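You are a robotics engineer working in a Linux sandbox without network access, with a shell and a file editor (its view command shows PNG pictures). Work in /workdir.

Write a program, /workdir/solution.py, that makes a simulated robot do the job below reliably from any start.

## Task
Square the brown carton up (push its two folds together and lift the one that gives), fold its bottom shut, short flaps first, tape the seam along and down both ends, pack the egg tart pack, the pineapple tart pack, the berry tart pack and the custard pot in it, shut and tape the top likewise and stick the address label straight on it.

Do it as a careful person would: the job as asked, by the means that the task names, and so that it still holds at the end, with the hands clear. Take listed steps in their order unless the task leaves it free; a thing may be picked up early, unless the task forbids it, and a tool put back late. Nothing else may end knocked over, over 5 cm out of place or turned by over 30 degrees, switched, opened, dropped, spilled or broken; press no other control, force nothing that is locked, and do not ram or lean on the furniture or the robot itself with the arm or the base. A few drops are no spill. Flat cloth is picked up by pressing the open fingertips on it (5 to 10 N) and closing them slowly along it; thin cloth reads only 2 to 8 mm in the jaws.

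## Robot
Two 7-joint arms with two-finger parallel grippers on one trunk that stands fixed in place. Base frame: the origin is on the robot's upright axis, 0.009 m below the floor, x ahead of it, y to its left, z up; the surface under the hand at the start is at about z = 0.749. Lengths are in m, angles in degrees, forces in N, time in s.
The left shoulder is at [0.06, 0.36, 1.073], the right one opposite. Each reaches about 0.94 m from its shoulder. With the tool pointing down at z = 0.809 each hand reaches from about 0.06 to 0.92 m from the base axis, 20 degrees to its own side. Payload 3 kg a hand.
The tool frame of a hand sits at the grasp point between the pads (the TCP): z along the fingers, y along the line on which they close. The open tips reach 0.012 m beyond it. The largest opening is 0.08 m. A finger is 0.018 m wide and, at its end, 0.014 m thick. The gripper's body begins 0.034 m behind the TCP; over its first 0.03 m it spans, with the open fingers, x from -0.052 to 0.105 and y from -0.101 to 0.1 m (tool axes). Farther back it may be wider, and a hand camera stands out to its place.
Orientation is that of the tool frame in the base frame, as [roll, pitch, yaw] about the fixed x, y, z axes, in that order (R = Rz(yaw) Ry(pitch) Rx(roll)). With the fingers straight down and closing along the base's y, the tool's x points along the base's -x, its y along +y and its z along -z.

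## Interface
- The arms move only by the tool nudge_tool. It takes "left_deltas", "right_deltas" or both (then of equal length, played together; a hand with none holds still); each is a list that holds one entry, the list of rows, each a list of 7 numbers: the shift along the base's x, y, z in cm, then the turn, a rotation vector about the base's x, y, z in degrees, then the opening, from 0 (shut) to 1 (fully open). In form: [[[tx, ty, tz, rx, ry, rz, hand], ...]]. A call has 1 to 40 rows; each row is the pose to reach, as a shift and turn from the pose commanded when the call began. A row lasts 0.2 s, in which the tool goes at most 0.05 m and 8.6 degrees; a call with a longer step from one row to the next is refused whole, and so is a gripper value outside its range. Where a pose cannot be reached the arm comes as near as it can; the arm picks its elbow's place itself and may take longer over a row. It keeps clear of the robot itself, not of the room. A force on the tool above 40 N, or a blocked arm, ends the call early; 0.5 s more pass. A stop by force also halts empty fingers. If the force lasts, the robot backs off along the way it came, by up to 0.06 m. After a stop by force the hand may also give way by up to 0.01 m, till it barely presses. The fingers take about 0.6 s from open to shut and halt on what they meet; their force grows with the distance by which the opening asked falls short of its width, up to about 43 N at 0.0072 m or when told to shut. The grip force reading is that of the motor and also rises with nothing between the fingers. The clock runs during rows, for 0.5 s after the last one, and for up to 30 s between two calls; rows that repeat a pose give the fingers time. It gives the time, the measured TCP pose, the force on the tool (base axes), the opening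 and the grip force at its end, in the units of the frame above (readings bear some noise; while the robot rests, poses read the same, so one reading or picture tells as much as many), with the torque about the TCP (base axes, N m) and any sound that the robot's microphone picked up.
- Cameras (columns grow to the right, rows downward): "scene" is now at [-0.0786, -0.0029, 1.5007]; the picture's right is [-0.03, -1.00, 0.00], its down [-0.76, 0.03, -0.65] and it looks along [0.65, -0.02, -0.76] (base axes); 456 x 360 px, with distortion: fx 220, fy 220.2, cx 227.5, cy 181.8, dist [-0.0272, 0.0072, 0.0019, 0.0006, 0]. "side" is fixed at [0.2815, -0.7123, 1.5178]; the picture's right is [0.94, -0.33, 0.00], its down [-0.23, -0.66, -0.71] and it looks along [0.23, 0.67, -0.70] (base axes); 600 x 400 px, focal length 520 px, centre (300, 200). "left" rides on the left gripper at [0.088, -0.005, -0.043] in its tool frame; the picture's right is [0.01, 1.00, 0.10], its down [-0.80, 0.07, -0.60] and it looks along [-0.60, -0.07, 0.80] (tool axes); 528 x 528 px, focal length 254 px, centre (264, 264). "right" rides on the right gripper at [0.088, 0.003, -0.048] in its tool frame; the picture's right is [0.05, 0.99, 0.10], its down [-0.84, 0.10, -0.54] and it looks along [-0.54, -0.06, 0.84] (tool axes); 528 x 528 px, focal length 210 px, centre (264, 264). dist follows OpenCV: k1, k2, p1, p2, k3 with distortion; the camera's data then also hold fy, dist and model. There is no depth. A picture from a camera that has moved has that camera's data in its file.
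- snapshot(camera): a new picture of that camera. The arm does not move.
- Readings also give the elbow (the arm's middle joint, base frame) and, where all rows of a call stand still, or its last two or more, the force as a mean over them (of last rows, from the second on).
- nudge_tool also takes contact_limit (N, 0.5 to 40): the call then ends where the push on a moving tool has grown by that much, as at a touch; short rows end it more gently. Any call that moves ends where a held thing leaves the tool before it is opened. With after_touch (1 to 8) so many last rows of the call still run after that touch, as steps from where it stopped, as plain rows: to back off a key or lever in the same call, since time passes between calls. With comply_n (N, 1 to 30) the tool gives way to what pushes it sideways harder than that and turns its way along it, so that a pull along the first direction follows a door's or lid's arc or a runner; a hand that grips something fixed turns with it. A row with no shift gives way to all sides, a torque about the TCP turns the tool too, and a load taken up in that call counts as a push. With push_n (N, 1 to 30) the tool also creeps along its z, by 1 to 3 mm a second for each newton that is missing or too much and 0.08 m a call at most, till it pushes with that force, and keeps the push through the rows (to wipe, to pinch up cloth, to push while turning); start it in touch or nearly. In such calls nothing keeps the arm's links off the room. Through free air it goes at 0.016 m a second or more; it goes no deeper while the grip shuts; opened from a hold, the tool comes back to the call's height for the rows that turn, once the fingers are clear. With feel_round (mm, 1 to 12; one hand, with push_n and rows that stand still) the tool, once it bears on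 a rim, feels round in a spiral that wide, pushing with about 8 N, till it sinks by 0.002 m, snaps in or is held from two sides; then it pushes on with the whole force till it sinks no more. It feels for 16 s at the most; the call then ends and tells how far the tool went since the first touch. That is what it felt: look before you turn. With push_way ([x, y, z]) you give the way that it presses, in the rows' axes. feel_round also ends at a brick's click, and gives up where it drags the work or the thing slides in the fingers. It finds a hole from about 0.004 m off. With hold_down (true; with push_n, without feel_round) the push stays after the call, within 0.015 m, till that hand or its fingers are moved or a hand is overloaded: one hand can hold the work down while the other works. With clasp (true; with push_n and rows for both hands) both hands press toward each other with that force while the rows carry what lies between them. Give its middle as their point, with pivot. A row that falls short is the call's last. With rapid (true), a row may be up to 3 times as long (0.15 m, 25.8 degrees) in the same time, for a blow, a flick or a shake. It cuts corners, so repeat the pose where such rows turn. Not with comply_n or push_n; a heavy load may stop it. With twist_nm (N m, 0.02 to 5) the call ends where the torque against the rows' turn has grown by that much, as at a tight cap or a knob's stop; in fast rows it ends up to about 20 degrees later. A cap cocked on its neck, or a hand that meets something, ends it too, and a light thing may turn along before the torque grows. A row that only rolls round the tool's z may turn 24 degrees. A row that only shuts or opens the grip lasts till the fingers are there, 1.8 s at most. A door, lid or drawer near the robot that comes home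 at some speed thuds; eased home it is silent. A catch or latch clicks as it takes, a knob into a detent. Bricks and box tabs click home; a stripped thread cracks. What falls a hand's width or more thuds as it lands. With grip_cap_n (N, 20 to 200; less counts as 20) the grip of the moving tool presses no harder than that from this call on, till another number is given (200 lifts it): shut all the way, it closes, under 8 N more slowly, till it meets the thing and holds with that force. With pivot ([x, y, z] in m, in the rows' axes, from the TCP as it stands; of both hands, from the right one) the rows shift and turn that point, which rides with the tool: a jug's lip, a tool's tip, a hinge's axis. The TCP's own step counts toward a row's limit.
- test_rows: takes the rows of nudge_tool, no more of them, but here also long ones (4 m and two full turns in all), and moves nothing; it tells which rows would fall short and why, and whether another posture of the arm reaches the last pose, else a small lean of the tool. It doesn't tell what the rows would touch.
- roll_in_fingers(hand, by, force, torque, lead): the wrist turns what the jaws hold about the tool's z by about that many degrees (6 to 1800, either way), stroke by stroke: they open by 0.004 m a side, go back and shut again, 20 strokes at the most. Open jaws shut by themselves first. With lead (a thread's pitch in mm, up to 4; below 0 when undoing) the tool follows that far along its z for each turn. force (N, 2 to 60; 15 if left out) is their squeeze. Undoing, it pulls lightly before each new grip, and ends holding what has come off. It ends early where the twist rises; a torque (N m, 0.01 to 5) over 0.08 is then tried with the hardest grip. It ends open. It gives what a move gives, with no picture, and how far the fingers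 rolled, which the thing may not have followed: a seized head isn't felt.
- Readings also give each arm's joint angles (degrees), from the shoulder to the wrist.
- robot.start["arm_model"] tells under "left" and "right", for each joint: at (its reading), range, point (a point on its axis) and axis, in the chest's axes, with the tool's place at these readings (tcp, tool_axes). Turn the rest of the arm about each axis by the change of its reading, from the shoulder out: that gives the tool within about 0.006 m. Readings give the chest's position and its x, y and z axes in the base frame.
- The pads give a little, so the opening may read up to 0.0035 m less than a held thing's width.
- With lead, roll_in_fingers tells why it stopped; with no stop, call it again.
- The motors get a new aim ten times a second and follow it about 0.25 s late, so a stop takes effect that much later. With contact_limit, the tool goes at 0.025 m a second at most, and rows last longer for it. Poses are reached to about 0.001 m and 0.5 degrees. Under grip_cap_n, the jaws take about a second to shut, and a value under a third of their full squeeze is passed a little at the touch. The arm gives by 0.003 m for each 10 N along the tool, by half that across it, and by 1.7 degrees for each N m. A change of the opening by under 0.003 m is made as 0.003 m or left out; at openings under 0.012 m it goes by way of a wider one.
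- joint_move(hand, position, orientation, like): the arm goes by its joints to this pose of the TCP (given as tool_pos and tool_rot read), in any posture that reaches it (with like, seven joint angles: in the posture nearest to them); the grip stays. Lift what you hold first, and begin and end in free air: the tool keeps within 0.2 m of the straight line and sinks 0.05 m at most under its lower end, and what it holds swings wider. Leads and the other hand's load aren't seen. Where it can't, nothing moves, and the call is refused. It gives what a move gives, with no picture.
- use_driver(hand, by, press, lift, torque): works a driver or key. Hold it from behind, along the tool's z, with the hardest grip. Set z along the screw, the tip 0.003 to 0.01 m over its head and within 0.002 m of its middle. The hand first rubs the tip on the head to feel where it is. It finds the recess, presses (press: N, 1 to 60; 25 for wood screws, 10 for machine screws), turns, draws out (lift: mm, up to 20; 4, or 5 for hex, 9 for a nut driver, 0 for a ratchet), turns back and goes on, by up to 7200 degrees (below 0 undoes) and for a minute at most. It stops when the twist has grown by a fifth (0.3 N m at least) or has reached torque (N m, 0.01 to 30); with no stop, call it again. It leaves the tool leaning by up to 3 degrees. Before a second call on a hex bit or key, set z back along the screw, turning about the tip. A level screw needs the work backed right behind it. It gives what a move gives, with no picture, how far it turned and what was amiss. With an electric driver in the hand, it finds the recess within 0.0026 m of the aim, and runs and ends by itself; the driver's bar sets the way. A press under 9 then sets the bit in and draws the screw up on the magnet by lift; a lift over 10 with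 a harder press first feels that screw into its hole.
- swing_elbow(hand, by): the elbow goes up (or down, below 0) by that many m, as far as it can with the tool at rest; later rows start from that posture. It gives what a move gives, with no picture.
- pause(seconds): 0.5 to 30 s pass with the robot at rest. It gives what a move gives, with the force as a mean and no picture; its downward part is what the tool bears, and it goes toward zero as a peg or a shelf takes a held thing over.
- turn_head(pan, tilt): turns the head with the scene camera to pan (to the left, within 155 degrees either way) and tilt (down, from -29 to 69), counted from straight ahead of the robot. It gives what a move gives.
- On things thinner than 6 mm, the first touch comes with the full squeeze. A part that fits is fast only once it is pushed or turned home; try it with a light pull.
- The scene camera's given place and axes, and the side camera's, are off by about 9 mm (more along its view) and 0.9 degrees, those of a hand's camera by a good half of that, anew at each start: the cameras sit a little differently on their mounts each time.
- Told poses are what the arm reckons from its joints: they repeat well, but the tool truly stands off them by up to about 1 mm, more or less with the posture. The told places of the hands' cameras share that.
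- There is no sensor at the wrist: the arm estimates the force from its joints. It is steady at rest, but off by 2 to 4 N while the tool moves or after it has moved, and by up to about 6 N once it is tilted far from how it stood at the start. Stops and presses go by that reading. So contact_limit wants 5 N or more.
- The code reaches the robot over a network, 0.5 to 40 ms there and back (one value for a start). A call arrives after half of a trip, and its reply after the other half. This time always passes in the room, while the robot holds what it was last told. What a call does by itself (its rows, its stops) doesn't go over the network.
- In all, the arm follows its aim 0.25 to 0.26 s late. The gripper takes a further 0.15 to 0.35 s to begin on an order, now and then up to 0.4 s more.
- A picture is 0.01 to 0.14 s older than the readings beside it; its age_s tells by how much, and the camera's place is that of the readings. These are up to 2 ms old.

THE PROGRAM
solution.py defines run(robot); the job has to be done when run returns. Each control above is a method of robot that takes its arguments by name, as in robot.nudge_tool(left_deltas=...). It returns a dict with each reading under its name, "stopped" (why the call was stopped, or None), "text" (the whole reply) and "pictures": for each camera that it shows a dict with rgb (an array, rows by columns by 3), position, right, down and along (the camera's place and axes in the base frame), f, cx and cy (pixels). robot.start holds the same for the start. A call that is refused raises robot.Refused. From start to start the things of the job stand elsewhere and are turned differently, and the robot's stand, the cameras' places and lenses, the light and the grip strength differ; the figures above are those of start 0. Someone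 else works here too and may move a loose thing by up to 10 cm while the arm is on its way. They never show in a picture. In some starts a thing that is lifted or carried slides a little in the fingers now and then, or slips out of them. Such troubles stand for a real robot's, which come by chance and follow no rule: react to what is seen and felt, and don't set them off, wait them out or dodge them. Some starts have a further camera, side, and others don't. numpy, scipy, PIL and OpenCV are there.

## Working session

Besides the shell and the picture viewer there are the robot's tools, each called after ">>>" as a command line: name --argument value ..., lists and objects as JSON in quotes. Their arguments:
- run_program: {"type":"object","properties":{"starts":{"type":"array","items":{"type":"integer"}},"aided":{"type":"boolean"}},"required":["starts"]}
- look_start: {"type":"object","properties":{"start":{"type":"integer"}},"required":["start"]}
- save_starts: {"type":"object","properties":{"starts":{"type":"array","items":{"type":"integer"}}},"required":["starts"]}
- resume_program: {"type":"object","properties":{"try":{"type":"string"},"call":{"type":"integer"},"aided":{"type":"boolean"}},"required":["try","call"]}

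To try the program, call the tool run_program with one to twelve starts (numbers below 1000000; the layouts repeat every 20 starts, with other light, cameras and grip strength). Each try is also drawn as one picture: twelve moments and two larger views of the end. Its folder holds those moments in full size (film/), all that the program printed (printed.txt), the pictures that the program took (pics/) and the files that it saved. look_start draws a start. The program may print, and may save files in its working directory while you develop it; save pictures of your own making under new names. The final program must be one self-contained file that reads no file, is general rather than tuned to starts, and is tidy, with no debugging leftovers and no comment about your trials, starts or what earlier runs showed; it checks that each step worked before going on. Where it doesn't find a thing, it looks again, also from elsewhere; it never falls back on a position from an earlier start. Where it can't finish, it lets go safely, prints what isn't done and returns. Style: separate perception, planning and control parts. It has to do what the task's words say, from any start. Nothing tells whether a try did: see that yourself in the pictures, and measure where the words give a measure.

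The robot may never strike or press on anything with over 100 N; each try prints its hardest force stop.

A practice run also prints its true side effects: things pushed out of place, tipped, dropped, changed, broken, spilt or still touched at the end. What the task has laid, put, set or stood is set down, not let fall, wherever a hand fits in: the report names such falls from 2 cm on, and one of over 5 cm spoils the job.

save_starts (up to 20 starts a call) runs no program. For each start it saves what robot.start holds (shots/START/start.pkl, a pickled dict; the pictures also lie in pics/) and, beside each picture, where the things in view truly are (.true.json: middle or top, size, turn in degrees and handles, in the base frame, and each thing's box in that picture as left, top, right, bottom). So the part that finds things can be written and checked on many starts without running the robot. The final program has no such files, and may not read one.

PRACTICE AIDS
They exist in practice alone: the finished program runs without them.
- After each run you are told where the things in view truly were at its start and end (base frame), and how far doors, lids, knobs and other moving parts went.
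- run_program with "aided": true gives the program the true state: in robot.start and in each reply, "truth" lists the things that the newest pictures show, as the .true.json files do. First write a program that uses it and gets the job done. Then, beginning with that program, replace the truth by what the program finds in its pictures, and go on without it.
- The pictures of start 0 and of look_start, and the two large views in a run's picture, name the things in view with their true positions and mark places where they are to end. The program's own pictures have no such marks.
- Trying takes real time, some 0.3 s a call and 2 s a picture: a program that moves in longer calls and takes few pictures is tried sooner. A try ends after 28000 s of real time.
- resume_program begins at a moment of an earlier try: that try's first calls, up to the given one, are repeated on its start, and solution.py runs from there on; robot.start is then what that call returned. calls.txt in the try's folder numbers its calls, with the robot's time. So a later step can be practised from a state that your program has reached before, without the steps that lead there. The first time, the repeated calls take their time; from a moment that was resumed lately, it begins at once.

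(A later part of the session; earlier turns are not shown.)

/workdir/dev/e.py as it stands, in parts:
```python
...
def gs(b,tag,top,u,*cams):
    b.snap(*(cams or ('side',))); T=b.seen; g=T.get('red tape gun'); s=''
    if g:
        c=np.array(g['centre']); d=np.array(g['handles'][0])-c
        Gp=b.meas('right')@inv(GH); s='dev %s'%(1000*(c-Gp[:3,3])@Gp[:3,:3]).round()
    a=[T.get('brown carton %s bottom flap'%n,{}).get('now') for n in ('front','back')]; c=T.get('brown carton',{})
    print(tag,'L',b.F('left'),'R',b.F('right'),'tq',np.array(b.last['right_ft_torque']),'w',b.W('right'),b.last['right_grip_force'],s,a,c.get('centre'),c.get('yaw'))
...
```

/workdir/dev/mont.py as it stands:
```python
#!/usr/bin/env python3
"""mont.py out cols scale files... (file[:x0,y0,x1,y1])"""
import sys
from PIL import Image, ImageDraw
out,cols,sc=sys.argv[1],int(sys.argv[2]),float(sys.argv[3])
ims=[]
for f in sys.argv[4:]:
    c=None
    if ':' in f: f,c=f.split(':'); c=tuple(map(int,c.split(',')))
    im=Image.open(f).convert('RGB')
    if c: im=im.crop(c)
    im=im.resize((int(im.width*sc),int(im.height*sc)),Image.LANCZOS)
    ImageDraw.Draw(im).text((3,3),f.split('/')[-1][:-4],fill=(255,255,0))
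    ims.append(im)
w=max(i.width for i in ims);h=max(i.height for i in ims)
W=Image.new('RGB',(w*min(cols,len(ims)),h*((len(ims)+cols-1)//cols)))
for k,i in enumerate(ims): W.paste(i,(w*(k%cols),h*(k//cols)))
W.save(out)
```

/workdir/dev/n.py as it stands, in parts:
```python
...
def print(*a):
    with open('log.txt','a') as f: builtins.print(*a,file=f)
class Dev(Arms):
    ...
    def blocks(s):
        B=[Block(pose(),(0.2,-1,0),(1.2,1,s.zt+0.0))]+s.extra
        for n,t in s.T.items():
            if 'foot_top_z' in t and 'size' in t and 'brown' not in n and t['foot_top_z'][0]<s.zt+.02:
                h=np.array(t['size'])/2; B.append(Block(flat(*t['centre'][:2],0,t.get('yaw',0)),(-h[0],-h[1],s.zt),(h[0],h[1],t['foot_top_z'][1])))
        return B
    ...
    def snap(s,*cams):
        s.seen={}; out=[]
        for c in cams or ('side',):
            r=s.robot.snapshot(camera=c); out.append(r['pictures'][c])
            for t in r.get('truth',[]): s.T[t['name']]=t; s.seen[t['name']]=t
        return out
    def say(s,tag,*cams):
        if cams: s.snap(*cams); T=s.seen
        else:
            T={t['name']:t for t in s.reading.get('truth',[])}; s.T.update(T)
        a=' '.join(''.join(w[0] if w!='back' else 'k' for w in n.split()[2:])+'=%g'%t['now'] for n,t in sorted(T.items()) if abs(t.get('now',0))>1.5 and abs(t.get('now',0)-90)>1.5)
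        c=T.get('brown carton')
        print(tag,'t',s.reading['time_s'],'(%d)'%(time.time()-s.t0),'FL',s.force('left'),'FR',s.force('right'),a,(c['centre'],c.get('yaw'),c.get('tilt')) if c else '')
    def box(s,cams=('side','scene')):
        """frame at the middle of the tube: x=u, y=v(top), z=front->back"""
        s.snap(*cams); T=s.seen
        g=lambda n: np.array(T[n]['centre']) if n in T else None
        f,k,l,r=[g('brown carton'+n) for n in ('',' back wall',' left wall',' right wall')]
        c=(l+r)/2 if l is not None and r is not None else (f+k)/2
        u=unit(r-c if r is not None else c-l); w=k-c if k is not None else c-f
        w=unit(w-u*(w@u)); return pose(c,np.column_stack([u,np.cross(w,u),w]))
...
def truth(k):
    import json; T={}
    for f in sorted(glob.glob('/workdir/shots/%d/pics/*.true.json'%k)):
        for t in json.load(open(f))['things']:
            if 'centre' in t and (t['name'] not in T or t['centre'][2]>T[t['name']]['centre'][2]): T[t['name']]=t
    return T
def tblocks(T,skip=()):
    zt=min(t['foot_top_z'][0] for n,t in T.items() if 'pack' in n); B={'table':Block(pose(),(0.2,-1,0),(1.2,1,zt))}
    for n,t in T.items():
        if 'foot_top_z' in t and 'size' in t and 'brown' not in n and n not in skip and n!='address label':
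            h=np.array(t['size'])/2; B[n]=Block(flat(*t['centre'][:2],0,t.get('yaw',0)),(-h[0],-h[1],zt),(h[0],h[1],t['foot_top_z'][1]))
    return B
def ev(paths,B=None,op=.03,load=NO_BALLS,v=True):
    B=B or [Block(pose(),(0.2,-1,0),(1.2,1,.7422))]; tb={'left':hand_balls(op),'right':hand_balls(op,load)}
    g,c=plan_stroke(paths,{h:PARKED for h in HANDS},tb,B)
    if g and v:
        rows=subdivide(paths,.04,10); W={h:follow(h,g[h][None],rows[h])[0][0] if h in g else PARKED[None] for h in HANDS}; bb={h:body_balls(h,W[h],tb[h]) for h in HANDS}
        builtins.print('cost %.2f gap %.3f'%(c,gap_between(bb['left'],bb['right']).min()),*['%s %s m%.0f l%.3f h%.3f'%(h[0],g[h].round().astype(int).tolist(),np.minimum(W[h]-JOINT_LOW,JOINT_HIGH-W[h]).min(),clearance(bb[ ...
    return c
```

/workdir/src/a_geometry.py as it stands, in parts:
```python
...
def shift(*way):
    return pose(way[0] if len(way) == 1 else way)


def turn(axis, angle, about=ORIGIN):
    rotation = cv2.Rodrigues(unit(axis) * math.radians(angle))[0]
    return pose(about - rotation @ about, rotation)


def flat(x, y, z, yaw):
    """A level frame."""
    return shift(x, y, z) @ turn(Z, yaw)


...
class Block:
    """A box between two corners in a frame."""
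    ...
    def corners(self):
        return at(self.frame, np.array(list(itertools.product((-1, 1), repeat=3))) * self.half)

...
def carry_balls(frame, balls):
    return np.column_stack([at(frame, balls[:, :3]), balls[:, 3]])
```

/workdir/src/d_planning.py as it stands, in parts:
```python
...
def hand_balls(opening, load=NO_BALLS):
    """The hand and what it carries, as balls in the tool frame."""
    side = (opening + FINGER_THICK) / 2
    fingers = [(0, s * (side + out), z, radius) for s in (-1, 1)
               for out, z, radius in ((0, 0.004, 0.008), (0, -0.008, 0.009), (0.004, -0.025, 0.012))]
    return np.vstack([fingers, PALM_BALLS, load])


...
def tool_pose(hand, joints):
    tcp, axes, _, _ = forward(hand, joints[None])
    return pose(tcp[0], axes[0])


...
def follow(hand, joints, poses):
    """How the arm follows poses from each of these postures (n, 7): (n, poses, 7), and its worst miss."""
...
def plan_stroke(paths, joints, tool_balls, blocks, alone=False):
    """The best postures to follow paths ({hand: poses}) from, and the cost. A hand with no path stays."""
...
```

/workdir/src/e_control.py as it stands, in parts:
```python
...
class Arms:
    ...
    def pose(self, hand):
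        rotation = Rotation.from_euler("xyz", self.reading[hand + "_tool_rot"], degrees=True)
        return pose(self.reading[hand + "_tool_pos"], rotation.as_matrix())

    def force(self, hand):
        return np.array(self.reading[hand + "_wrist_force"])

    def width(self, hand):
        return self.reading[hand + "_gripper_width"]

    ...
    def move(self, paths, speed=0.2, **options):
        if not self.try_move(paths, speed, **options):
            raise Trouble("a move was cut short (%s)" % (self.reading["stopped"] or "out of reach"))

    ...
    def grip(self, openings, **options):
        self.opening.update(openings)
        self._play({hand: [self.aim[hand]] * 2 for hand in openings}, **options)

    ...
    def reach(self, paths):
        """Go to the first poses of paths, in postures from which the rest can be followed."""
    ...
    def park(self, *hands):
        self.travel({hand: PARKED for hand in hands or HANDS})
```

View /workdir/v/a.png

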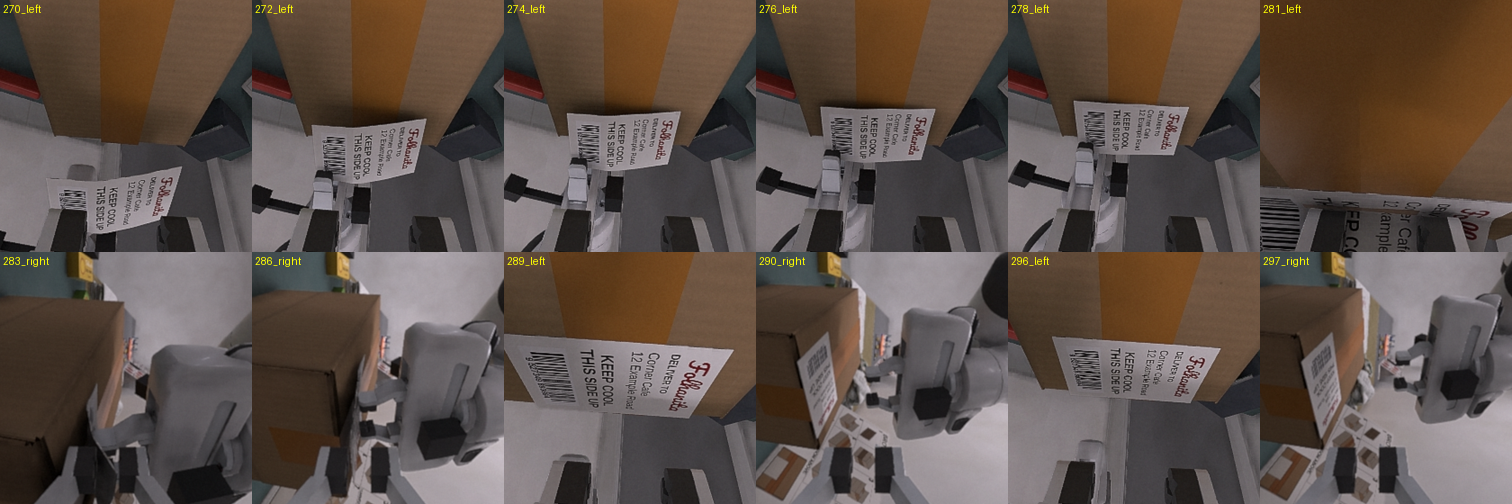

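```bash
cd /workdir
cat > /tmp/t.py <<'E'
import sys; sys.path.insert(0,'/workdir/dev')
from n import *
from builtins import print
GH=shift(-.048,-.018,0.001)@turn(Y,-28)@aim(ORIGIN,-Z,X)
def gun(s,h,e): return aim(np.array([s,0,h]),-Y,X*cos(e)-Z*sin(e))@shift(-.141,.05,0)@GH
tip=lambda p,z,x: aim(np.array(p,float),z,x)@shift(0,0,-TIP)
def clasp(s,phi,gap,h): return shift(s*(.1237+gap),0,h)@turn(X,phi)@tip(ORIGIN,-s*X*cos(8)-Z*sin(8),Z)
def tape(H,e0):
    return [{'right':[gun(.15,H+.06,80),gun(.137,H-.05,80),gun(.137,H,80),gun(.07,H+.011,85)],'left':[tip((-.09,0,H),-Z,-X)]},
     {'right':[gun(.15,H+.06,80),gun(.137,H-.05,80),gun(.137,H,80),gun(.07,H+.011,85),gun(-.10,H+.011,e0),gun(-.135,H-.05,e0),gun(-.135,H-.05,58)],'left':[tip((0,.3,H+.25),-Z,Y)]*5+[tip((.07,.055,H),-Z,Y)]}]
S={'clasp':[{h:[clasp(s,-45,.04,.25),clasp(s,-45,0,.13),clasp(s,45,0,.13)] for h,s in zip(HANDS,(-1,1))}],
 'longs':[{h:[tip((0,s*l,z),-Z*cos(25)-s*Y*sin(25),s*Y) for l,z in ((.11,.3),(.1,.25),(.04,.186))] for h,s in zip(HANDS,(1,-1))}],
 'tapeB':tape(.186,25),'tapeT':tape(.109,25),
 'label':[{'right':[tip((-.048,l,h),Y*cos(15)-Z*sin(15),-X) for l,h in ((-.06,.2),(-.06,.125),(-.12,.125))],'left':[tip((0,l,h),-Z*cos(25)-Y*sin(25),Y) for l,h in((.06,.22),(-.02,.11))]}]}
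for k,st in S.items():
    print(k,' (rows x=.45...7; groups yaw=-75,-60,-45,-30,-15,0; y=-.2..+.1)')
    for x in (.45,.52,.59,.66):
        print(' | '.join(''.join('%d'%min(9,10*max(ev({h:[flat(x,y,.742,yaw)@T for T in p] for h,p in P.items()},v=False) for P in st)) for y in (-.2,-.1,0,.1)) for yaw in range(-75,1,15)))
E
time python3 /tmp/t.py
```

```text
clasp  (rows x=.45...7; groups yaw=-75,-60,-45,-30,-15,0; y=-.2..+.1)
2121 | 9659 | 9999 | 5499 | 9999 | 9999
1122 | 9423 | 9999 | 9999 | 9999 | 9999
1121 | 9323 | 9999 | 9999 | 9999 | 9999
2222 | 9999 | 9999 | 9999 | 9999 | 9999
longs  (rows x=.45...7; groups yaw=-75,-60,-45,-30,-15,0; y=-.2..+.1)
9311 | 9411 | 9411 | 3211 | 1111 | 1111
9911 | 9211 | 1111 | 1111 | 1111 | 1111
9993 | 9912 | 9111 | 1112 | 1111 | 1212
9999 | 9999 | 9981 | 9111 | 1111 | 1111
tapeB  (rows x=.45...7; groups yaw=-75,-60,-45,-30,-15,0; y=-.2..+.1)
9999 | 9999 | 9999 | 9999 | 9999 | 9999
9999 | 9999 | 9739 | 9649 | 9998 | 9999
9999 | 9999 | 9999 | 9943 | 9999 | 9999
9999 | 9999 | 9999 | 9999 | 9999 | 9999
tapeT  (rows x=.45...7; groups yaw=-75,-60,-45,-30,-15,0; y=-.2..+.1)
9999 | 9499 | 9999 | 9999 | 9999 | 9999
9999 | 9999 | 9539 | 9985 | 9999 | 9999
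9999 | 9999 | 9999 | 9999 | 9999 | 9999
9999 | 9999 | 9999 | 9999 | 9999 | 9999
label  (rows x=.45...7; groups yaw=-75,-60,-45,-30,-15,0; y=-.2..+.1)
9611 | 9931 | 9999 | 9999 | 9721 | 2121
9211 | 9993 | 8999 | 5239 | 2111 | 1121
9922 | 9996 | 3699 | 1115 | 2111 | 1111
9997 | 9999 | 9799 | 9112 | 4111 | 1111
real	0m40.450s
user	0m39.754s
sys	0m0.610s
```

```bash
cd /workdir && sed -i 's/range(-75,1,15)/range(15,106,15)/; s/groups yaw=-75,-60,-45,-30,-15,0/groups yaw=15..105/; s/(.45,.52,.59,.66)/(.38,.45,.52,.59,.66)/; s/x=.45...7/x=.38..66/' /tmp/t.py && time python3 /tmp/t.py
```

```text
clasp  (rows x=.38..66; groups yaw=15..105; y=-.2..+.1)
9999 | 9999 | 9999 | 9999 | 9999 | 9999 | 9999
9999 | 9999 | 9999 | 9999 | 9999 | 9999 | 9999
9999 | 9999 | 9999 | 9999 | 9999 | 9999 | 9999
9999 | 9999 | 9999 | 9999 | 9999 | 9999 | 9999
9999 | 9999 | 9999 | 9999 | 9999 | 9999 | 9999
longs  (rows x=.38..66; groups yaw=15..105; y=-.2..+.1)
1115 | 1139 | 1179 | 1149 | 2119 | 2118 | 9652
1111 | 1112 | 1115 | 1118 | 1117 | 1112 | 2229
1111 | 1111 | 1111 | 1112 | 1119 | 2239 | 2299
1111 | 1211 | 1111 | 1219 | 1399 | 4999 | 9999
1111 | 1111 | 1189 | 9999 | 9999 | 9999 | 9999
tapeB  (rows x=.38..66; groups yaw=15..105; y=-.2..+.1)
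9999 | 9999 | 9999 | 9879 | 9777 | 9999 | 9999
9999 | 9999 | 2899 | 6529 | 8899 | 7799 | 9799
9999 | 8999 | 2259 | 3399 | 9999 | 9999 | 9999
9999 | 2999 | 9999 | 9999 | 9999 | 9999 | 9999
9999 | 9999 | 9999 | 9999 | 9999 | 9999 | 9999
tapeT  (rows x=.38..66; groups yaw=15..105; y=-.2..+.1)
9999 | 9999 | 9999 | 9869 | 9779 | 9999 | 9999
9999 | 9999 | 2699 | 5329 | 8869 | 7799 | 9799
9999 | 6999 | 2239 | 3299 | 9899 | 9999 | 9999
9999 | 2689 | 3999 | 9999 | 9999 | 9999 | 9999
9999 | 9999 | 9999 | 9999 | 9999 | 9999 | 9999
label  (rows x=.38..66; groups yaw=15..105; y=-.2..+.1)
2224 | 1119 | 1139 | 1119 | 1119 | 1239 | 4599
1111 | 1211 | 1212 | 1113 | 1229 | 9999 | 9999
1121 | 1111 | 1111 | 2228 | 9999 | 9999 | 9999
1111 | 1111 | 2112 | 9999 | 9999 | 9999 | 9999
1111 | 2111 | 9999 | 9999 | 9999 | 9999 | 9999
real	0m32.881s
user	0m32.682s
sys	0m0.296s
```

```bash
cd /workdir && cat > /tmp/t.py <<'E'
import sys; sys.path.insert(0,'/workdir/dev')
from n import *
from builtins import print
GH=shift(-.048,-.018,0.001)@turn(Y,-28)@aim(ORIGIN,-Z,X)
def gun(s,h,e): return aim(np.array([s,0,h]),-Y,X*cos(e)-Z*sin(e))@shift(-.141,.05,0)@GH
tip=lambda p,z,x: aim(np.array(p,float),z,x)@shift(0,0,-TIP)
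B=[Block(pose(),(0.2,-1,0),(1.2,1,.7422))]; tb={h:hand_balls(.03) for h in HANDS}
al=lambda P,F: plan_stroke({h:[F@T for T in p] for h,p in P.items()},{h:PARKED for h in HANDS},tb,B,True)[1]
def clasp(s,phi,gap,h): return shift(s*(.1237+gap),0,h)@turn(X,phi)@tip(ORIGIN,-s*X*cos(8)-Z*sin(8),Z)
H=.109
S={'tape':({'right':[gun(.15,H-.04,80),gun(.137,H-.05,84),gun(.137,H,87),gun(.07,H+.011,80),gun(-.10,H+.011,36),gun(-.135,H-.05,36),gun(-.135,H-.05,58)]},(-75,-60,-45,-30,-15,15,30,45,60,75,90)),
'clasp':({h:[clasp(s,-45,0,.13),clasp(s,0,0,.19),clasp(s,45,0,.13)] for h,s in zip(HANDS,(-1,1))},range(-140,-39,10))}
for k,(P,Ys) in S.items():
    print(k,list(Ys),'y=-.2..+.15')
    for x in (.40,.45,.5,.55,.6,.65):
        print(x,' '.join(''.join('%d'%min(9,10*al(P,flat(x,y,.742,yaw))) for y in np.arange(-.2,.16,.07)) for yaw in Ys))
E
time python3 /tmp/t.py
cat > dev/lay.py <<'E'
import sys; sys.path.insert(0,'/workdir/dev')
from n import *
def draw(B,extra=(),tag='',sc=330):
    im=np.full((int(.95*sc),int(1.1*sc),3),255,np.uint8); px=lambda p:np.stack([(.5-p[...,1])*sc,(1.05-p[...,0])*sc],-1).astype(np.int32)
    for g in np.arange(-.6,1.1,.1):
        cv2.polylines(im,[px(np.array([[g,-1],[g,1]])),px(np.array([[0,g],[1.2,g]]))],False,(150,)*3 if abs(g%.5)<.01 or abs(g%.5)>.49 else (230,)*3)
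    for n,b in B.items():
        if n!='table': cv2.fillConvexPoly(im,cv2.convexHull(px(b.corners())),(0,0,220) if 'gun' in n else (0,180,0) if 'pack' in n or 'pot' in n else (90,140,190) if n=='flat' else (120,)*3)
    for b,c in extra: cv2.polylines(im,[cv2.convexHull(px(b.corners()))],True,c,1)
    cv2.putText(im,tag,(3,14),0,.5,(0,0,0)); return im
def sheet(ims,f,n=5):
    ims=ims+[ims[0]*0]*(-len(ims)%n); cv2.imwrite(f,np.vstack([np.hstack(ims[i:i+n]) for i in range(0,len(ims),n)]))
def flatframe(T):
    zt=T['egg tart pack']['foot_top_z'][0]
    if 'brown carton' in T: c=T['brown carton']; return flat(*c['centre'][:2],zt,c['yaw'])@shift(.08,0,0)
    a,b=(np.array(T['brown carton back %s'%n]['centre']) for n in ('bottom flap','wall')); yaw=math.degrees(math.atan2(*(b-a)[1::-1]))-90
    return flat(*b[:2],zt,yaw)@shift(-.08,0,0)
if __name__=='__main__':
    ims=[]
    for k in range(20):
        T=truth(k); B=tblocks(T); B['flat']=Block(flatframe(T),(-.2,-.131,0),(.2,.131,.01))
        ims.append(draw(B,[(Block(flat(.5,-.08,0,60),(-.124,-.084,0),(.124,.084,.1)),(255,0,0))],str(k),290))
    sheet(ims,'/workdir/v/a.png')
E
python3 dev/lay.py
```

```text
tape [-75, -60, -45, -30, -15, 15, 30, 45, 60, 75, 90] y=-.2..+.15
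0.4 999999 998999 999999 999999 999999 999999 999999 499999 112239 111179 111299
0.45 759999 744999 998899 999999 999999 999999 999999 239999 111299 111499 212999
0.5 345999 333999 843279 997539 999999 999999 899999 122599 122999 228999 229999
0.55 343349 323499 853239 999764 999999 999999 299999 227999 299999 499999 399999
0.6 333249 322247 964228 999985 999999 999999 359999 999999 999999 999999 999999
0.65 233299 322223 996322 999999 999999 999999 999999 999999 999999 999999 999999
clasp [-140, -130, -120, -110, -100, -90, -80, -70, -60, -50, -40] y=-.2..+.15
0.4 999997 999999 999999 999724 149511 111101 111221 732799 999999 999999 689999
0.45 999999 999999 999549 198212 111111 111011 111111 421231 993699 999999 999999
0.5 999999 997599 462138 111112 111111 111111 111111 311111 972132 999486 999999
0.55 999999 962499 111126 111111 111111 111111 111111 211111 952111 999329 999999
0.6 999999 999999 921124 111111 111111 111111 111111 111111 731114 999999 999999
0.65 999999 999999 999999 411111 111111 111111 111111 211112 999999 999999 999999
real	0m20.007s
user	0m19.865s
sys	0m0.284s
```

View /workdir/v/a.png

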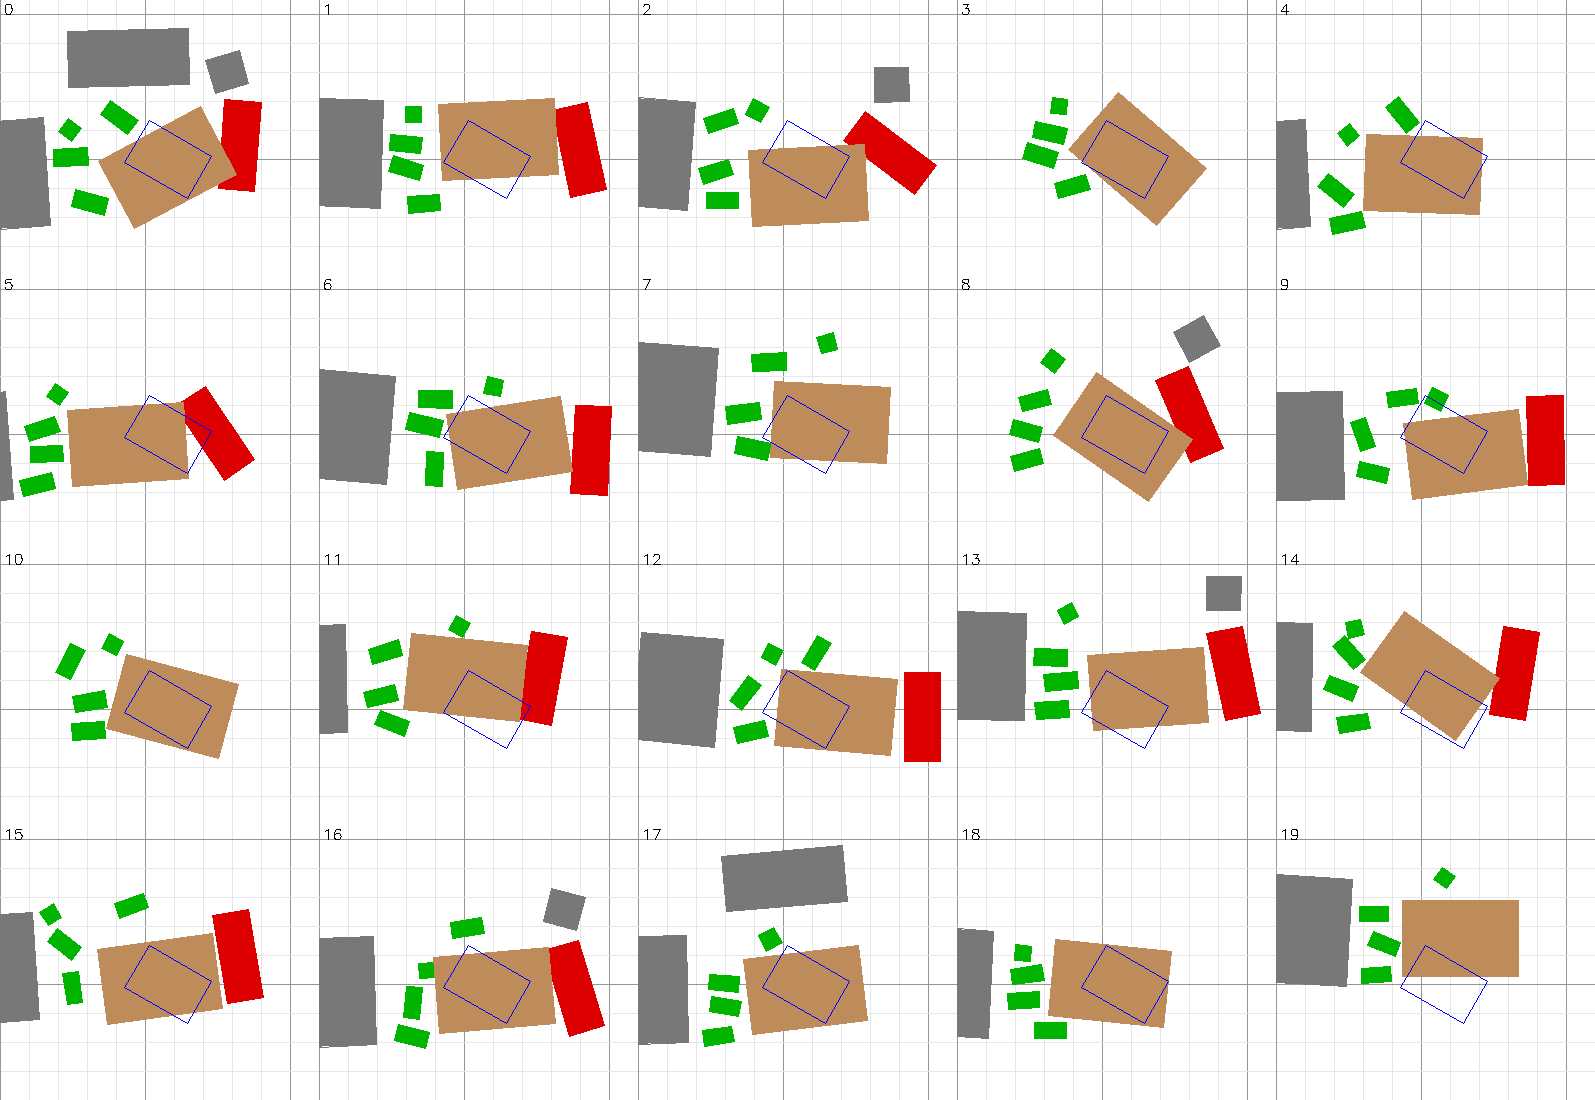

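```bash
cd /workdir && cat > /tmp/t.py <<'E'
import sys; sys.path.insert(0,'/workdir/dev')
from n import *
from builtins import print
GH=shift(-.048,-.018,0.001)@turn(Y,-28)@aim(ORIGIN,-Z,X)
def gun(s,h,e): return aim(np.array([s,0,h]),-Y,X*cos(e)-Z*sin(e))@shift(-.141,.05,0)@GH
tip=lambda p,z,x: aim(np.array(p,float),z,x)@shift(0,0,-TIP)
load=carry_balls(inv(GH),np.array([(x,-.018,0,.017) for x in (-.14,-.11,-.08)]+[(.034,.0075,0,.055),(.1,-.025,0,.03)]))
H=.186
R1=[gun(.15,H-.04,80),gun(.137,H-.05,84),gun(.137,H,87),gun(.07,H+.011,80)]
R3=[gun(-.10,H+.011,36),gun(-.135,H-.05,36),gun(-.135,H-.05,58)]
for x,y,yaw in ((.55,-.06,-70),(.55,-.06,-60),(.6,-.06,-60),(.55,-.03,-45),(.45,-.1,75),(.45,-.03,70),(.5,-.1,70),(.5,-.08,60)):
    F=flat(x,y,.742,yaw); far=inv(F)@tool_pose('left',PARKED); r1=[];r3=[]
    for s in (-.105,-.07):
        for d in (X,-X):
            r1.append((ev({'right':[F@T for T in R1],'left':[F@tip((s,0,H),-Z+.07*X-.07*Y,d)]},load=load,v=False),s,d[0]))
    for s in (-.03,.03,.1):
        for a in (0,45,90,135):
            r3.append((ev({'right':[F@T for T in R3],'left':[F@tip((s,.055,H),-Z-.1*Y,X*cos(a)+Y*sin(a))]},load=load,v=False),s,a))
    print(x,y,yaw,np.round(sorted(r1)[:3],2).tolist(),'\n      ',np.round(sorted(r3)[:4],2).tolist())
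E
time python3 /tmp/t.py
```

```text
0.55 -0.06 -70 [[0.23, -0.1, -1.0], [0.3, -0.1, 1.0], [0.35, -0.07, -1.0]] 
       [[0.57, 0.03, 135.0], [0.59, 0.03, 45.0], [0.61, -0.03, 45.0], [0.83, 0.03, 0.0]]
0.55 -0.06 -60 [[0.23, -0.1, -1.0], [0.28, -0.1, 1.0], [0.34, -0.07, -1.0]] 
       [[0.41, 0.03, 90.0], [0.41, 0.03, 135.0], [0.41, 0.03, 0.0], [0.42, 0.03, 45.0]]
0.6 -0.06 -60 [[0.24, -0.1, -1.0], [0.3, -0.1, 1.0], [0.36, -0.07, -1.0]] 
       [[0.59, -0.03, 45.0], [0.67, 0.03, 135.0], [0.67, 0.03, 45.0], [0.68, 0.03, 90.0]]
0.55 -0.03 -45 [[0.17, -0.1, -1.0], [0.22, -0.1, 1.0], [0.31, -0.07, -1.0]] 
       [[0.24, 0.1, 135.0], [0.25, 0.1, 90.0], [0.25, 0.03, 135.0], [0.25, 0.1, 45.0]]
0.45 -0.1 75 [[0.33, -0.07, 1.0], [0.34, -0.1, 1.0], [0.58, -0.1, -1.0]] 
       [[0.21, 0.03, 45.0], [0.21, 0.1, 45.0], [0.21, 0.1, 90.0], [0.21, 0.03, 0.0]]
0.45 -0.03 70 [[0.27, -0.1, 1.0], [0.35, -0.07, 1.0], [0.6, -0.1, -1.0]] 
       [[0.2, 0.1, 45.0], [0.2, 0.1, 90.0], [0.2, 0.03, 45.0], [0.2, 0.1, 0.0]]
0.5 -0.1 70 [[0.59, -0.07, 1.0], [0.77, -0.1, 1.0], [0.89, -0.07, -1.0]] 
       [[0.21, 0.1, 45.0], [0.21, 0.03, 45.0], [0.21, 0.1, 90.0], [0.22, 0.1, 0.0]]
0.5 -0.08 60 [[0.31, -0.1, 1.0], [0.39, -0.07, 1.0], [0.48, -0.07, -1.0]] 
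       [[0.2, 0.1, 90.0], [0.2, 0.1, 45.0], [0.2, 0.03, 45.0], [0.2, 0.1, 135.0]]
real	0m4.892s
user	0m5.006s
sys	0m0.076s
```

```bash
cd /workdir
cat > solution.py <<'E'
import sys; sys.path.insert(0,'/workdir/dev')
from n import *
tip=lambda p,z,x: aim(np.array(p,float),z,x)@shift(0,0,-TIP)
def run(robot):
    b=Dev(robot); C=flat(.54,-.078,b.zt,-66); b.extra=[Block(C,(-.124,-.084,0),(.124,.084,.186))]
    b.snap('side','scene'); u=C[:3,0]
    S=dict(left=-1,right=1)
    # corner (w=-.0835,z=.184) stays up, mouth turns to -w: turn about X by -90
    H=lambda s,gap,back=0: shift(s*(.1237+gap),-.0835+.026,.184-.026)@turn(X,45)@tip((0,0,back),-Z-s*.05*X,s*X)@shift(.009,0,0)
    def M(t,lift):
        R=turn(X,-90*t,np.array([0,0,.092])); low=at(R,Block(pose(),(-.1,-.0835,0),(.1,.0835,.184)).corners())[:,2].min(); return shift(0,0,lift-low)@R
    Ms=[M(0,.02)]+[M(t,.02) for t in np.linspace(0,1,7)[1:]]
    b.grip({h:.03 for h in HANDS})
    b.reach({h:[C@H(s,.02,.07),C@H(s,.01)]+[C@m@H(s,0) for m in Ms] for h,s in S.items()})
    b.move({h:[C@H(s,.012),C@H(s,.004)] for h,s in S.items()},.08,settle=2); F0=b.force('left')-b.force('right'); b.say('pre')
    for gap in np.arange(-0.002,-0.014,-0.002):
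        b.move({h:C@H(s,gap) for h,s in S.items()},.03,settle=1); f=-(b.force('left')-b.force('right')-F0)@u/2; print(gap,f)
        if f>13: break
    b.move({h:C@Ms[0]@H(s,gap) for h,s in S.items()},.05); b.say('lift')
    b.move({h:[C@m@H(s,gap) for m in Ms[1:]] for h,s in S.items()},.1,turning=25); b.say('rolled','side')
    b.move({h:C@M(1,0)@H(s,gap) for h,s in S.items()},.04); b.say('down')
    b.move({h:[C@M(1,0)@H(s,.015),C@M(1,0)@H(s,.03,.08)] for h,s in S.items()},.08); b.say('free','side'); print(b.box())
    b.extra=[Block(C,(-.124,-.092,0),(.124,.092,.167))]; b.park('left')
    # tip up
    P=tip((.04,-.092+.022,.165),Y-X,-Y)@shift(0,0,.006)
    def N(t):
        R=turn(X,-90*t,np.array([0,0,.0835])); low=at(R,Block(pose(),(-.1,-.092,0),(.1,.092,.167)).corners())[:,2].min(); return shift(0,0,.001*t-low)@R
    b.grip({'right':.03}); path=[C@N(t)@P for t in np.linspace(0,1,10)]
    b.reach({'right':[C@P@shift(0,0,-.08)]+path}); b.move({'right':path[0]},.06); b.grip({'right':0}); b.say('pinch'); print(b.width('right'))
    for k in (3,6,9): b.move({'right':path[k-2:k+1]},.1,turning=25); b.say(k,'side')
    b.grip({'right':.02}); b.move({'right':path[-1]@shift(0,0,-.08)}); b.say('free','side'); print(b.box())
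E
```

```text
(no output)
```

>>> resume_program --try "045_start4" --call 193 --aided true

```text
start 4: the program crashed; ended at 290 s after 3 calls; force stops 0; side effects: none; picture: runs/050_start4/film.png
truly, at the start (base frame, m): brown carton middle [0.45, 0.073, 0.744], turned -92.0 degrees; egg tart pack middle [0.281, 0.254, 0.759], turned 102.0 degrees; brown carton inside top [0.405, 0.074, 0.825], turned -92.0 degrees; pineapple tart pack middle [0.394, 0.292, 0.759], turned 51.0 degrees; berry tart pack middle [0.653, 0.063, 0.759], turned -141.0 degrees; custard pot middle [0.586, 0.25, 0.77], turned -138.0 degrees; address label middle [0.822, -0.248, 0.817], turned -107.0 degrees; brown carton back wall middle [0.445, -0.087, 0.753], turned to 178.0 degrees (shut 90.0, open 0.0); brown carton back top flap middle [0.536, -0.09, 0.753], turned to 0.0 degrees (shut 90.0, open 0.0); brown carton right wall middle [0.443, -0.127, 0.746], turned to 2.0 degrees (shut 90.0, open 0.0); brown carton back bottom flap middle [0.353, -0.084, 0.753], turned to 0.0 degrees (shut 90.0, open 0.0); brown carton right bottom flap middle [0.356, -0.124, 0.746], turned to -0.0 degrees (shut 90.0, open 0.0); brown carton front top flap middle [0.541, 0.07, 0.744], turned to 0.0 degrees (shut 90.0, open 0.0); brown carton left top flap middle [0.539, 0.11, 0.75], turned to 0.0 degrees (shut 90.0, open 0.0); brown carton left wall middle [0.451, 0.113, 0.75], turned to 2.0 degrees (shut 90.0, open 0.0); folded white t-shirt middle [0.446, 0.533, 0.791], turned -87.0 degrees
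truly, at the end (base frame, m): brown carton middle [0.465, -0.111, 0.873], turned -66.0 degrees; egg tart pack middle [0.281, 0.254, 0.759], turned 102.0 degrees; brown carton inside top [0.54, -0.078, 0.918], turned -66.0 degrees; pineapple tart pack middle [0.394, 0.292, 0.759], turned 51.0 degrees; berry tart pack middle [0.653, 0.063, 0.759], turned -141.0 degrees; custard pot middle [0.586, 0.25, 0.77], turned -138.0 degrees; address label middle [0.822, -0.248, 0.817], turned -107.0 degrees; brown carton right bottom flap middle [0.574, -0.152, 0.92], turned to 90.9 degrees (shut 90.0, open 0.0); brown carton front bottom flap middle [0.503, -0.094, 0.924], turned to 90.3 degrees (shut 90.0, open 0.0); folded white t-shirt middle [0.446, 0.533, 0.791], turned -87.0 degrees; brown carton right wall middle [0.59, -0.189, 0.873], turned to 89.6 degrees (shut 90.0, open 0.0)
truly, parts that move: brown carton back wall turns from 90 (shut) to 0 (open) degrees: 178 at the start, 178 to 178 on the way, 178 at the end; brown carton back top flap turns from 90 (shut) to 0 (open) degrees: 0 at the start, 0 to 0 on the way, 0 at the end; brown carton right wall turns from 90 (shut) to 0 (open) degrees: 2 at the start, 2 to 89.6 on the way, 89.6 at the end; brown carton back bottom flap turns from 90 (shut) to 0 (open) degrees: 0 at the start, 0 to 0 on the way, 0 at the end; brown carton right bottom flap turns from 90 (shut) to 0 (open) degrees: -0 at the start, -0 to 90.9 on the way, 90.9 at the end; brown carton front top flap turns from 90 (shut) to 0 (open) degrees: 0 at the start, 0 to 0 on the way, 0 at the end; brown carton left top flap turns from 90 (shut) to 0 (open) degrees: 0 at the start, 0 to 0 on the way, 0 at the end; brown carton left wall turns from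 90 (shut) to 0 (open) degrees: 2 at the start, 2 to 2 on the way, 2 at the end
Traceback (most recent call last):
  File "solution.py", line 14, in run
    b.reach({h:[C@H(s,.02,.07),C@H(s,.01)]+[C@m@H(s,0) for m in Ms] for h,s in S.items()})
    ~~~~~~~^^^^^^^^^^^^^^^^^^^^^^^^^^^^^^^^^^^^^^^^^^^^^^^^^^^^^^^^^^^^^^^^^^^^^^^^^^^^^^^
  File "/workdir/src/e_control.py", line 125, in reach
    raise Trouble("the work is out of the arms' reach")
n.Trouble: the work is out of the arms' reach
```

```bash
cd /workdir && dev/show | sed "s/'//g"; d=$(dev/last); rm -f v/a.png; python3 dev/mont.py v/a.png 5 .8 $(for f in $(ls $d/pics/*side.png); do echo $f:130,50,470,370; done)
```

```text
 plan 2.82 {l: [26, -4, 33, 145, -63, 49, 40], r: [85, -21, -78, 168, 4, -25, -119]} 0.1s
196 289.7 s nudge_tool
```

View /workdir/v/a.png

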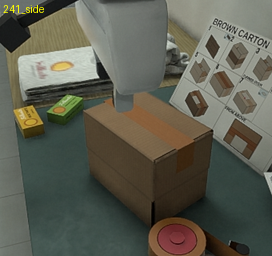

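```bash
cd /workdir && cat >> dev/n.py <<'E'
class Fake:
    """kinematic stand-in"""
    class Refused(Exception): pass
    def __init__(s,T=None):
        s.q={h:PARKED.copy() for h in HANDS}; s.w={h:.08 for h in HANDS}; s.t=0; s.n=0; s.T=list((T or {}).values()); s.start=s.read()
    def read(s,**kw):
        r=dict(time_s=round(s.t,1),stopped=None,truth=s.T,pictures={c:None for c in ('side','scene')+HANDS},**kw); s.n+=1
        for h in HANDS:
            T=tool_pose(h,s.q[h]); r.update({h+'_tool_pos':T[:3,3],h+'_tool_rot':Rotation.from_matrix(T[:3,:3]).as_euler('xyz',degrees=True),h+'_wrist_force':[0,0,0],h+'_ft_torque':[0,0,0],h+'_gripper_width':s.w[h],h+'_grip_force':0,h+'_joint angles':s.q[h]})
        return r
    def nudge_tool(s,**a):
        kw={}
        for h in HANDS:
            if h+'_deltas' in a:
                T=tool_pose(h,s.q[h]); rows=np.array(a[h+'_deltas'][0]); s.w[h]=rows[-1,6]*.08
                W,miss=follow(h,s.q[h][None],[pose(T[:3,3]+r[:3]/100,Rotation.from_rotvec(r[3:6],degrees=True).as_matrix()@T[:3,:3]) for r in rows]); s.q[h]=W[0,-1]
                if miss[0]>.003 or (W<JOINT_LOW).any() or (W>JOINT_HIGH).any(): kw[h+' out of reach']=str(s.q[h].round())
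        s.t+=.2*len(rows)+.5; return s.read(**kw)
    def joint_move(s,hand,like,**a): s.q[hand]=np.array(like); s.t+=2.2; return s.read()
    def pause(s,seconds): s.t+=seconds; return s.read()
    def snapshot(s,camera): return s.read()
    def turn_head(s,**a): return s.read()
E
cat > dev/dry <<'E'
#!/bin/bash
mkdir -p /tmp/dry; cd /tmp/dry; rm -f log.txt; python3 -c "
import runpy; g=runpy.run_path('/workdir/solution.py'); g['Dev'].box=lambda *a:g['pose'](); g['run'](g['Fake'](g['truth'](${1:-4})))" 2>&1 | tail -3; grep -E 'plan|!' log.txt | sed "s/'//g" | cut -c1-150
E
chmod +x dev/dry; cat > solution.py <<'E'
import sys; sys.path.insert(0,'/workdir/dev')
from n import *
tip=lambda p,z,x: aim(np.array(p,float),z,x)@shift(0,0,-TIP)
S=dict(left=-1,right=1)
def clasp(b,C,H,Ms,op):
    u=C[:3,0]; b.grip({h:op for h in HANDS})
    b.reach({h:[shift(0,0,.06)@C@H(s,.03),C@H(s,.01)]+[m@H(s,0) for m in Ms] for h,s in S.items()})
    b.move({h:[C@H(s,.015),C@H(s,.004)] for h,s in S.items()},.08,settle=2); F0=b.force('left')-b.force('right'); b.say('pre')
    for gap in np.arange(-0.002,-0.014,-0.002):
        b.move({h:C@H(s,gap) for h,s in S.items()},.03,settle=1); f=-(b.force('left')-b.force('right')-F0)@u/2
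        if f>11: break
    print(gap,f)
    b.move({h:[m@H(s,gap) for m in Ms[:-1]] for h,s in S.items()},.1,turning=25); b.say('rolled','side')
    b.move({h:Ms[-1]@H(s,gap) for h,s in S.items()},.04); b.say('down')
    b.move({h:[Ms[-1]@H(s,.015),shift(0,0,.06)@Ms[-1]@H(s,.03)] for h,s in S.items()},.08); b.say('free'); print(b.box()[:3].T[[0,3]])
def run(robot):
    b=Dev(robot); C=flat(.54,-.078,b.zt,-66); b.extra=[Block(C,(-.124,-.084,0),(.124,.084,.186))]
    b.snap('side','scene'); D=flat(.53,-.06,b.zt,-60); up=shift(0,0,.03)
    H=lambda s,gap: shift(s*(.1237+gap),0,.184-.025)@tip(ORIGIN,-Z-s*.05*X,s*X)@shift(.009,0,0)
    clasp(b,C,H,[up@C,up@D,D],.06); C=D; b.extra=[Block(C,(-.124,-.092,0),(.124,.092,.186))]
    H=lambda s,gap: shift(s*(.1237+gap),-.04,.145)@turn(X,45)@tip(ORIGIN,-s*X*cos(8)-Z*sin(8),Z)@shift(-.009,0,0)
    def M(t,lift):
        R=turn(X,-90*t,np.array([0,0,.092])); low=at(R,Block(pose(),(-.1,-.0835,0),(.1,.0835,.184)).corners())[:,2].min(); return C@shift(0,0,lift-low)@R
    clasp(b,C,H,[M(t,.02) for t in np.linspace(0,1,7)]+[M(1,0)],.04)
    b.extra=[Block(C,(-.124,-.092,0),(.124,.092,.167))]; b.park('left')
    P=tip((.04,-.092+.022,.165),Y-X,-Y)@shift(0,0,.006)
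    def N(t):
        R=turn(X,-90*t,np.array([0,0,.0835])); low=at(R,Block(pose(),(-.1,-.092,0),(.1,.092,.167)).corners())[:,2].min(); return shift(0,0,.001*t-low)@R
    b.grip({'right':.03}); path=[C@N(t)@P for t in np.linspace(0,1,10)]
    b.reach({'right':[C@P@shift(0,0,-.08)]+path}); b.move({'right':path[0]},.06); b.grip({'right':0}); b.say('pinch'); print(b.width('right'))
    for k in (3,6,9): b.move({'right':path[k-2:k+1]},.1,turning=25); b.say(k,'side')
    b.grip({'right':.02}); b.move({'right':path[-1]@shift(0,0,-.08)}); b.say('free'); print(b.box()[:3].T[[0,3]])
E
dev/dry
```

```text
   plan 0.16 {l: [87, -1, -52, 136, 1, 42, -32], r: [17, 9, -4, 122, 5, 49, -104]} 0.0s
   plan 0.50 {l: [116, -33, -95, 160, 148, 53, -65], r: [-5, 37, -1, 104, 62, 105, -11]} 0.1s
   plan 0.33 {r: [5, 18, -13, 150, 99, 92, -77]} 0.0s
```

>>> resume_program --try "045_start4" --call 193 --aided true

```text
start 4: the program crashed; ended at 352 s after 45 calls; force stops 1, the hardest at 46 N; side effects: order carton front top is still touched; picture: runs/051_start4/film.png
truly, at the start (base frame, m): brown carton middle [0.45, 0.073, 0.744], turned -92.0 degrees; egg tart pack middle [0.281, 0.254, 0.759], turned 102.0 degrees; brown carton inside top [0.405, 0.074, 0.825], turned -92.0 degrees; pineapple tart pack middle [0.394, 0.292, 0.759], turned 51.0 degrees; berry tart pack middle [0.653, 0.063, 0.759], turned -141.0 degrees; custard pot middle [0.586, 0.25, 0.77], turned -138.0 degrees; address label middle [0.822, -0.248, 0.817], turned -107.0 degrees; brown carton back wall middle [0.445, -0.087, 0.753], turned to 178.0 degrees (shut 90.0, open 0.0); brown carton back top flap middle [0.536, -0.09, 0.753], turned to 0.0 degrees (shut 90.0,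 open 0.0); brown carton right wall middle [0.443, -0.127, 0.746], turned to 2.0 degrees (shut 90.0, open 0.0); brown carton back bottom flap middle [0.353, -0.084, 0.753], turned to 0.0 degrees (shut 90.0, open 0.0); brown carton right bottom flap middle [0.356, -0.124, 0.746], turned to -0.0 degrees (shut 90.0, open 0.0); brown carton front top flap middle [0.541, 0.07, 0.744], turned to 0.0 degrees (shut 90.0, open 0.0); brown carton left top flap middle [0.539, 0.11, 0.75], turned to 0.0 degrees (shut 90.0, open 0.0); brown carton left wall middle [0.451, 0.113, 0.75], turned to 2.0 degrees (shut 90.0, open 0.0); folded white t-shirt middle [0.446, 0.533, 0.791], turned -87.0 degrees
truly, at the end (base frame, m): brown carton middle [0.656, 0.033, 0.889], turned -57.0 degrees; egg tart pack middle [0.281, 0.254, 0.759], turned 102.0 degrees; brown carton inside top [0.629, 0.015, 0.802], turned -57.0 degrees; pineapple tart pack middle [0.394, 0.292, 0.759], turned 51.0 degrees; berry tart pack middle [0.654, 0.064, 0.759], turned -141.0 degrees; custard pot middle [0.586, 0.25, 0.77], turned -138.0 degrees; address label middle [0.822, -0.248, 0.817], turned -107.0 degrees; brown carton front top flap middle [0.599, -0.004, 0.949], turned to 16.4 degrees (shut 90.0, open 0.0); brown carton right top flap middle [0.624, -0.134, 0.901], turned to 1.3 degrees (shut 90.0, open 0.0); brown carton right wall middle [0.672, -0.103, 0.835], turned to 89.6 degrees (shut 90.0, open 0.0); brown carton back top flap middle [0.504, -0.069, 0.85], turned to 1.0 degrees (shut 90.0, open 0.0); brown carton right bottom flap middle [0.675, -0.052, 0.8], turned to 90.0 degrees (shut 90.0, open 0.0); brown carton front bottom flap middle [0.658, 0.035, 0.824], turned to 90.3 degrees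 (shut 90.0, open 0.0); brown carton left top flap middle [0.49, 0.069, 0.901], turned to 0.0 degrees (shut 90.0, open 0.0); brown carton back wall middle [0.554, -0.036, 0.781], turned to 90.4 degrees (shut 90.0, open 0.0); brown carton back bottom flap middle [0.607, 0.0, 0.77], turned to 90.3 degrees (shut 90.0, open 0.0)
truly, parts that move: brown carton back wall turns from 90 (shut) to 0 (open) degrees: 178 at the start, 90.4 to 178 on the way, 90.4 at the end; brown carton back top flap turns from 90 (shut) to 0 (open) degrees: 0 at the start, 0 to 1 on the way, 1 at the end; brown carton right wall turns from 90 (shut) to 0 (open) degrees: 2 at the start, 2 to 89.6 on the way, 89.6 at the end; brown carton back bottom flap turns from 90 (shut) to 0 (open) degrees: 0 at the start, 0 to 90.3 on the way, 90.3 at the end; brown carton right bottom flap turns from 90 (shut) to 0 (open) degrees: -0 at the start, -0 to 90.9 on the way, 90 at the end; brown carton front top flap turns from 90 (shut) to 0 (open) degrees: 0 at the start, -5.6 to 16.4 on the way, 16.4 at the end; brown carton left top flap turns from 90 (shut) to 0 (open) degrees: 0 at the start, 0 to 0 on the way, 0 at the end; brown carton left wall turns from 90 (shut) to 0 (open) degrees: 2 at the start, 2 to 89.6 on the way, 89.6 at the end
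Traceback (most recent call last):
  File "solution.py", line 31, in run
    for k in (3,6,9): b.move({'right':path[k-2:k+1]},.1,turning=25); b.say(k,'side')
                      ~~~~~~^^^^^^^^^^^^^^^^^^^^^^^^^^^^^^^^^^^^^^^
  File "/workdir/src/e_control.py", line 61, in move
    raise Trouble("a move was cut short (%s)" % (self.reading["stopped"] or "out of reach"))
n.Trouble: a move was cut short (stopped in row 4 (right hand): the force on the tool passed its limit at 46 N (the readings are from after the stop); the commanded pose is now the measured one)
```

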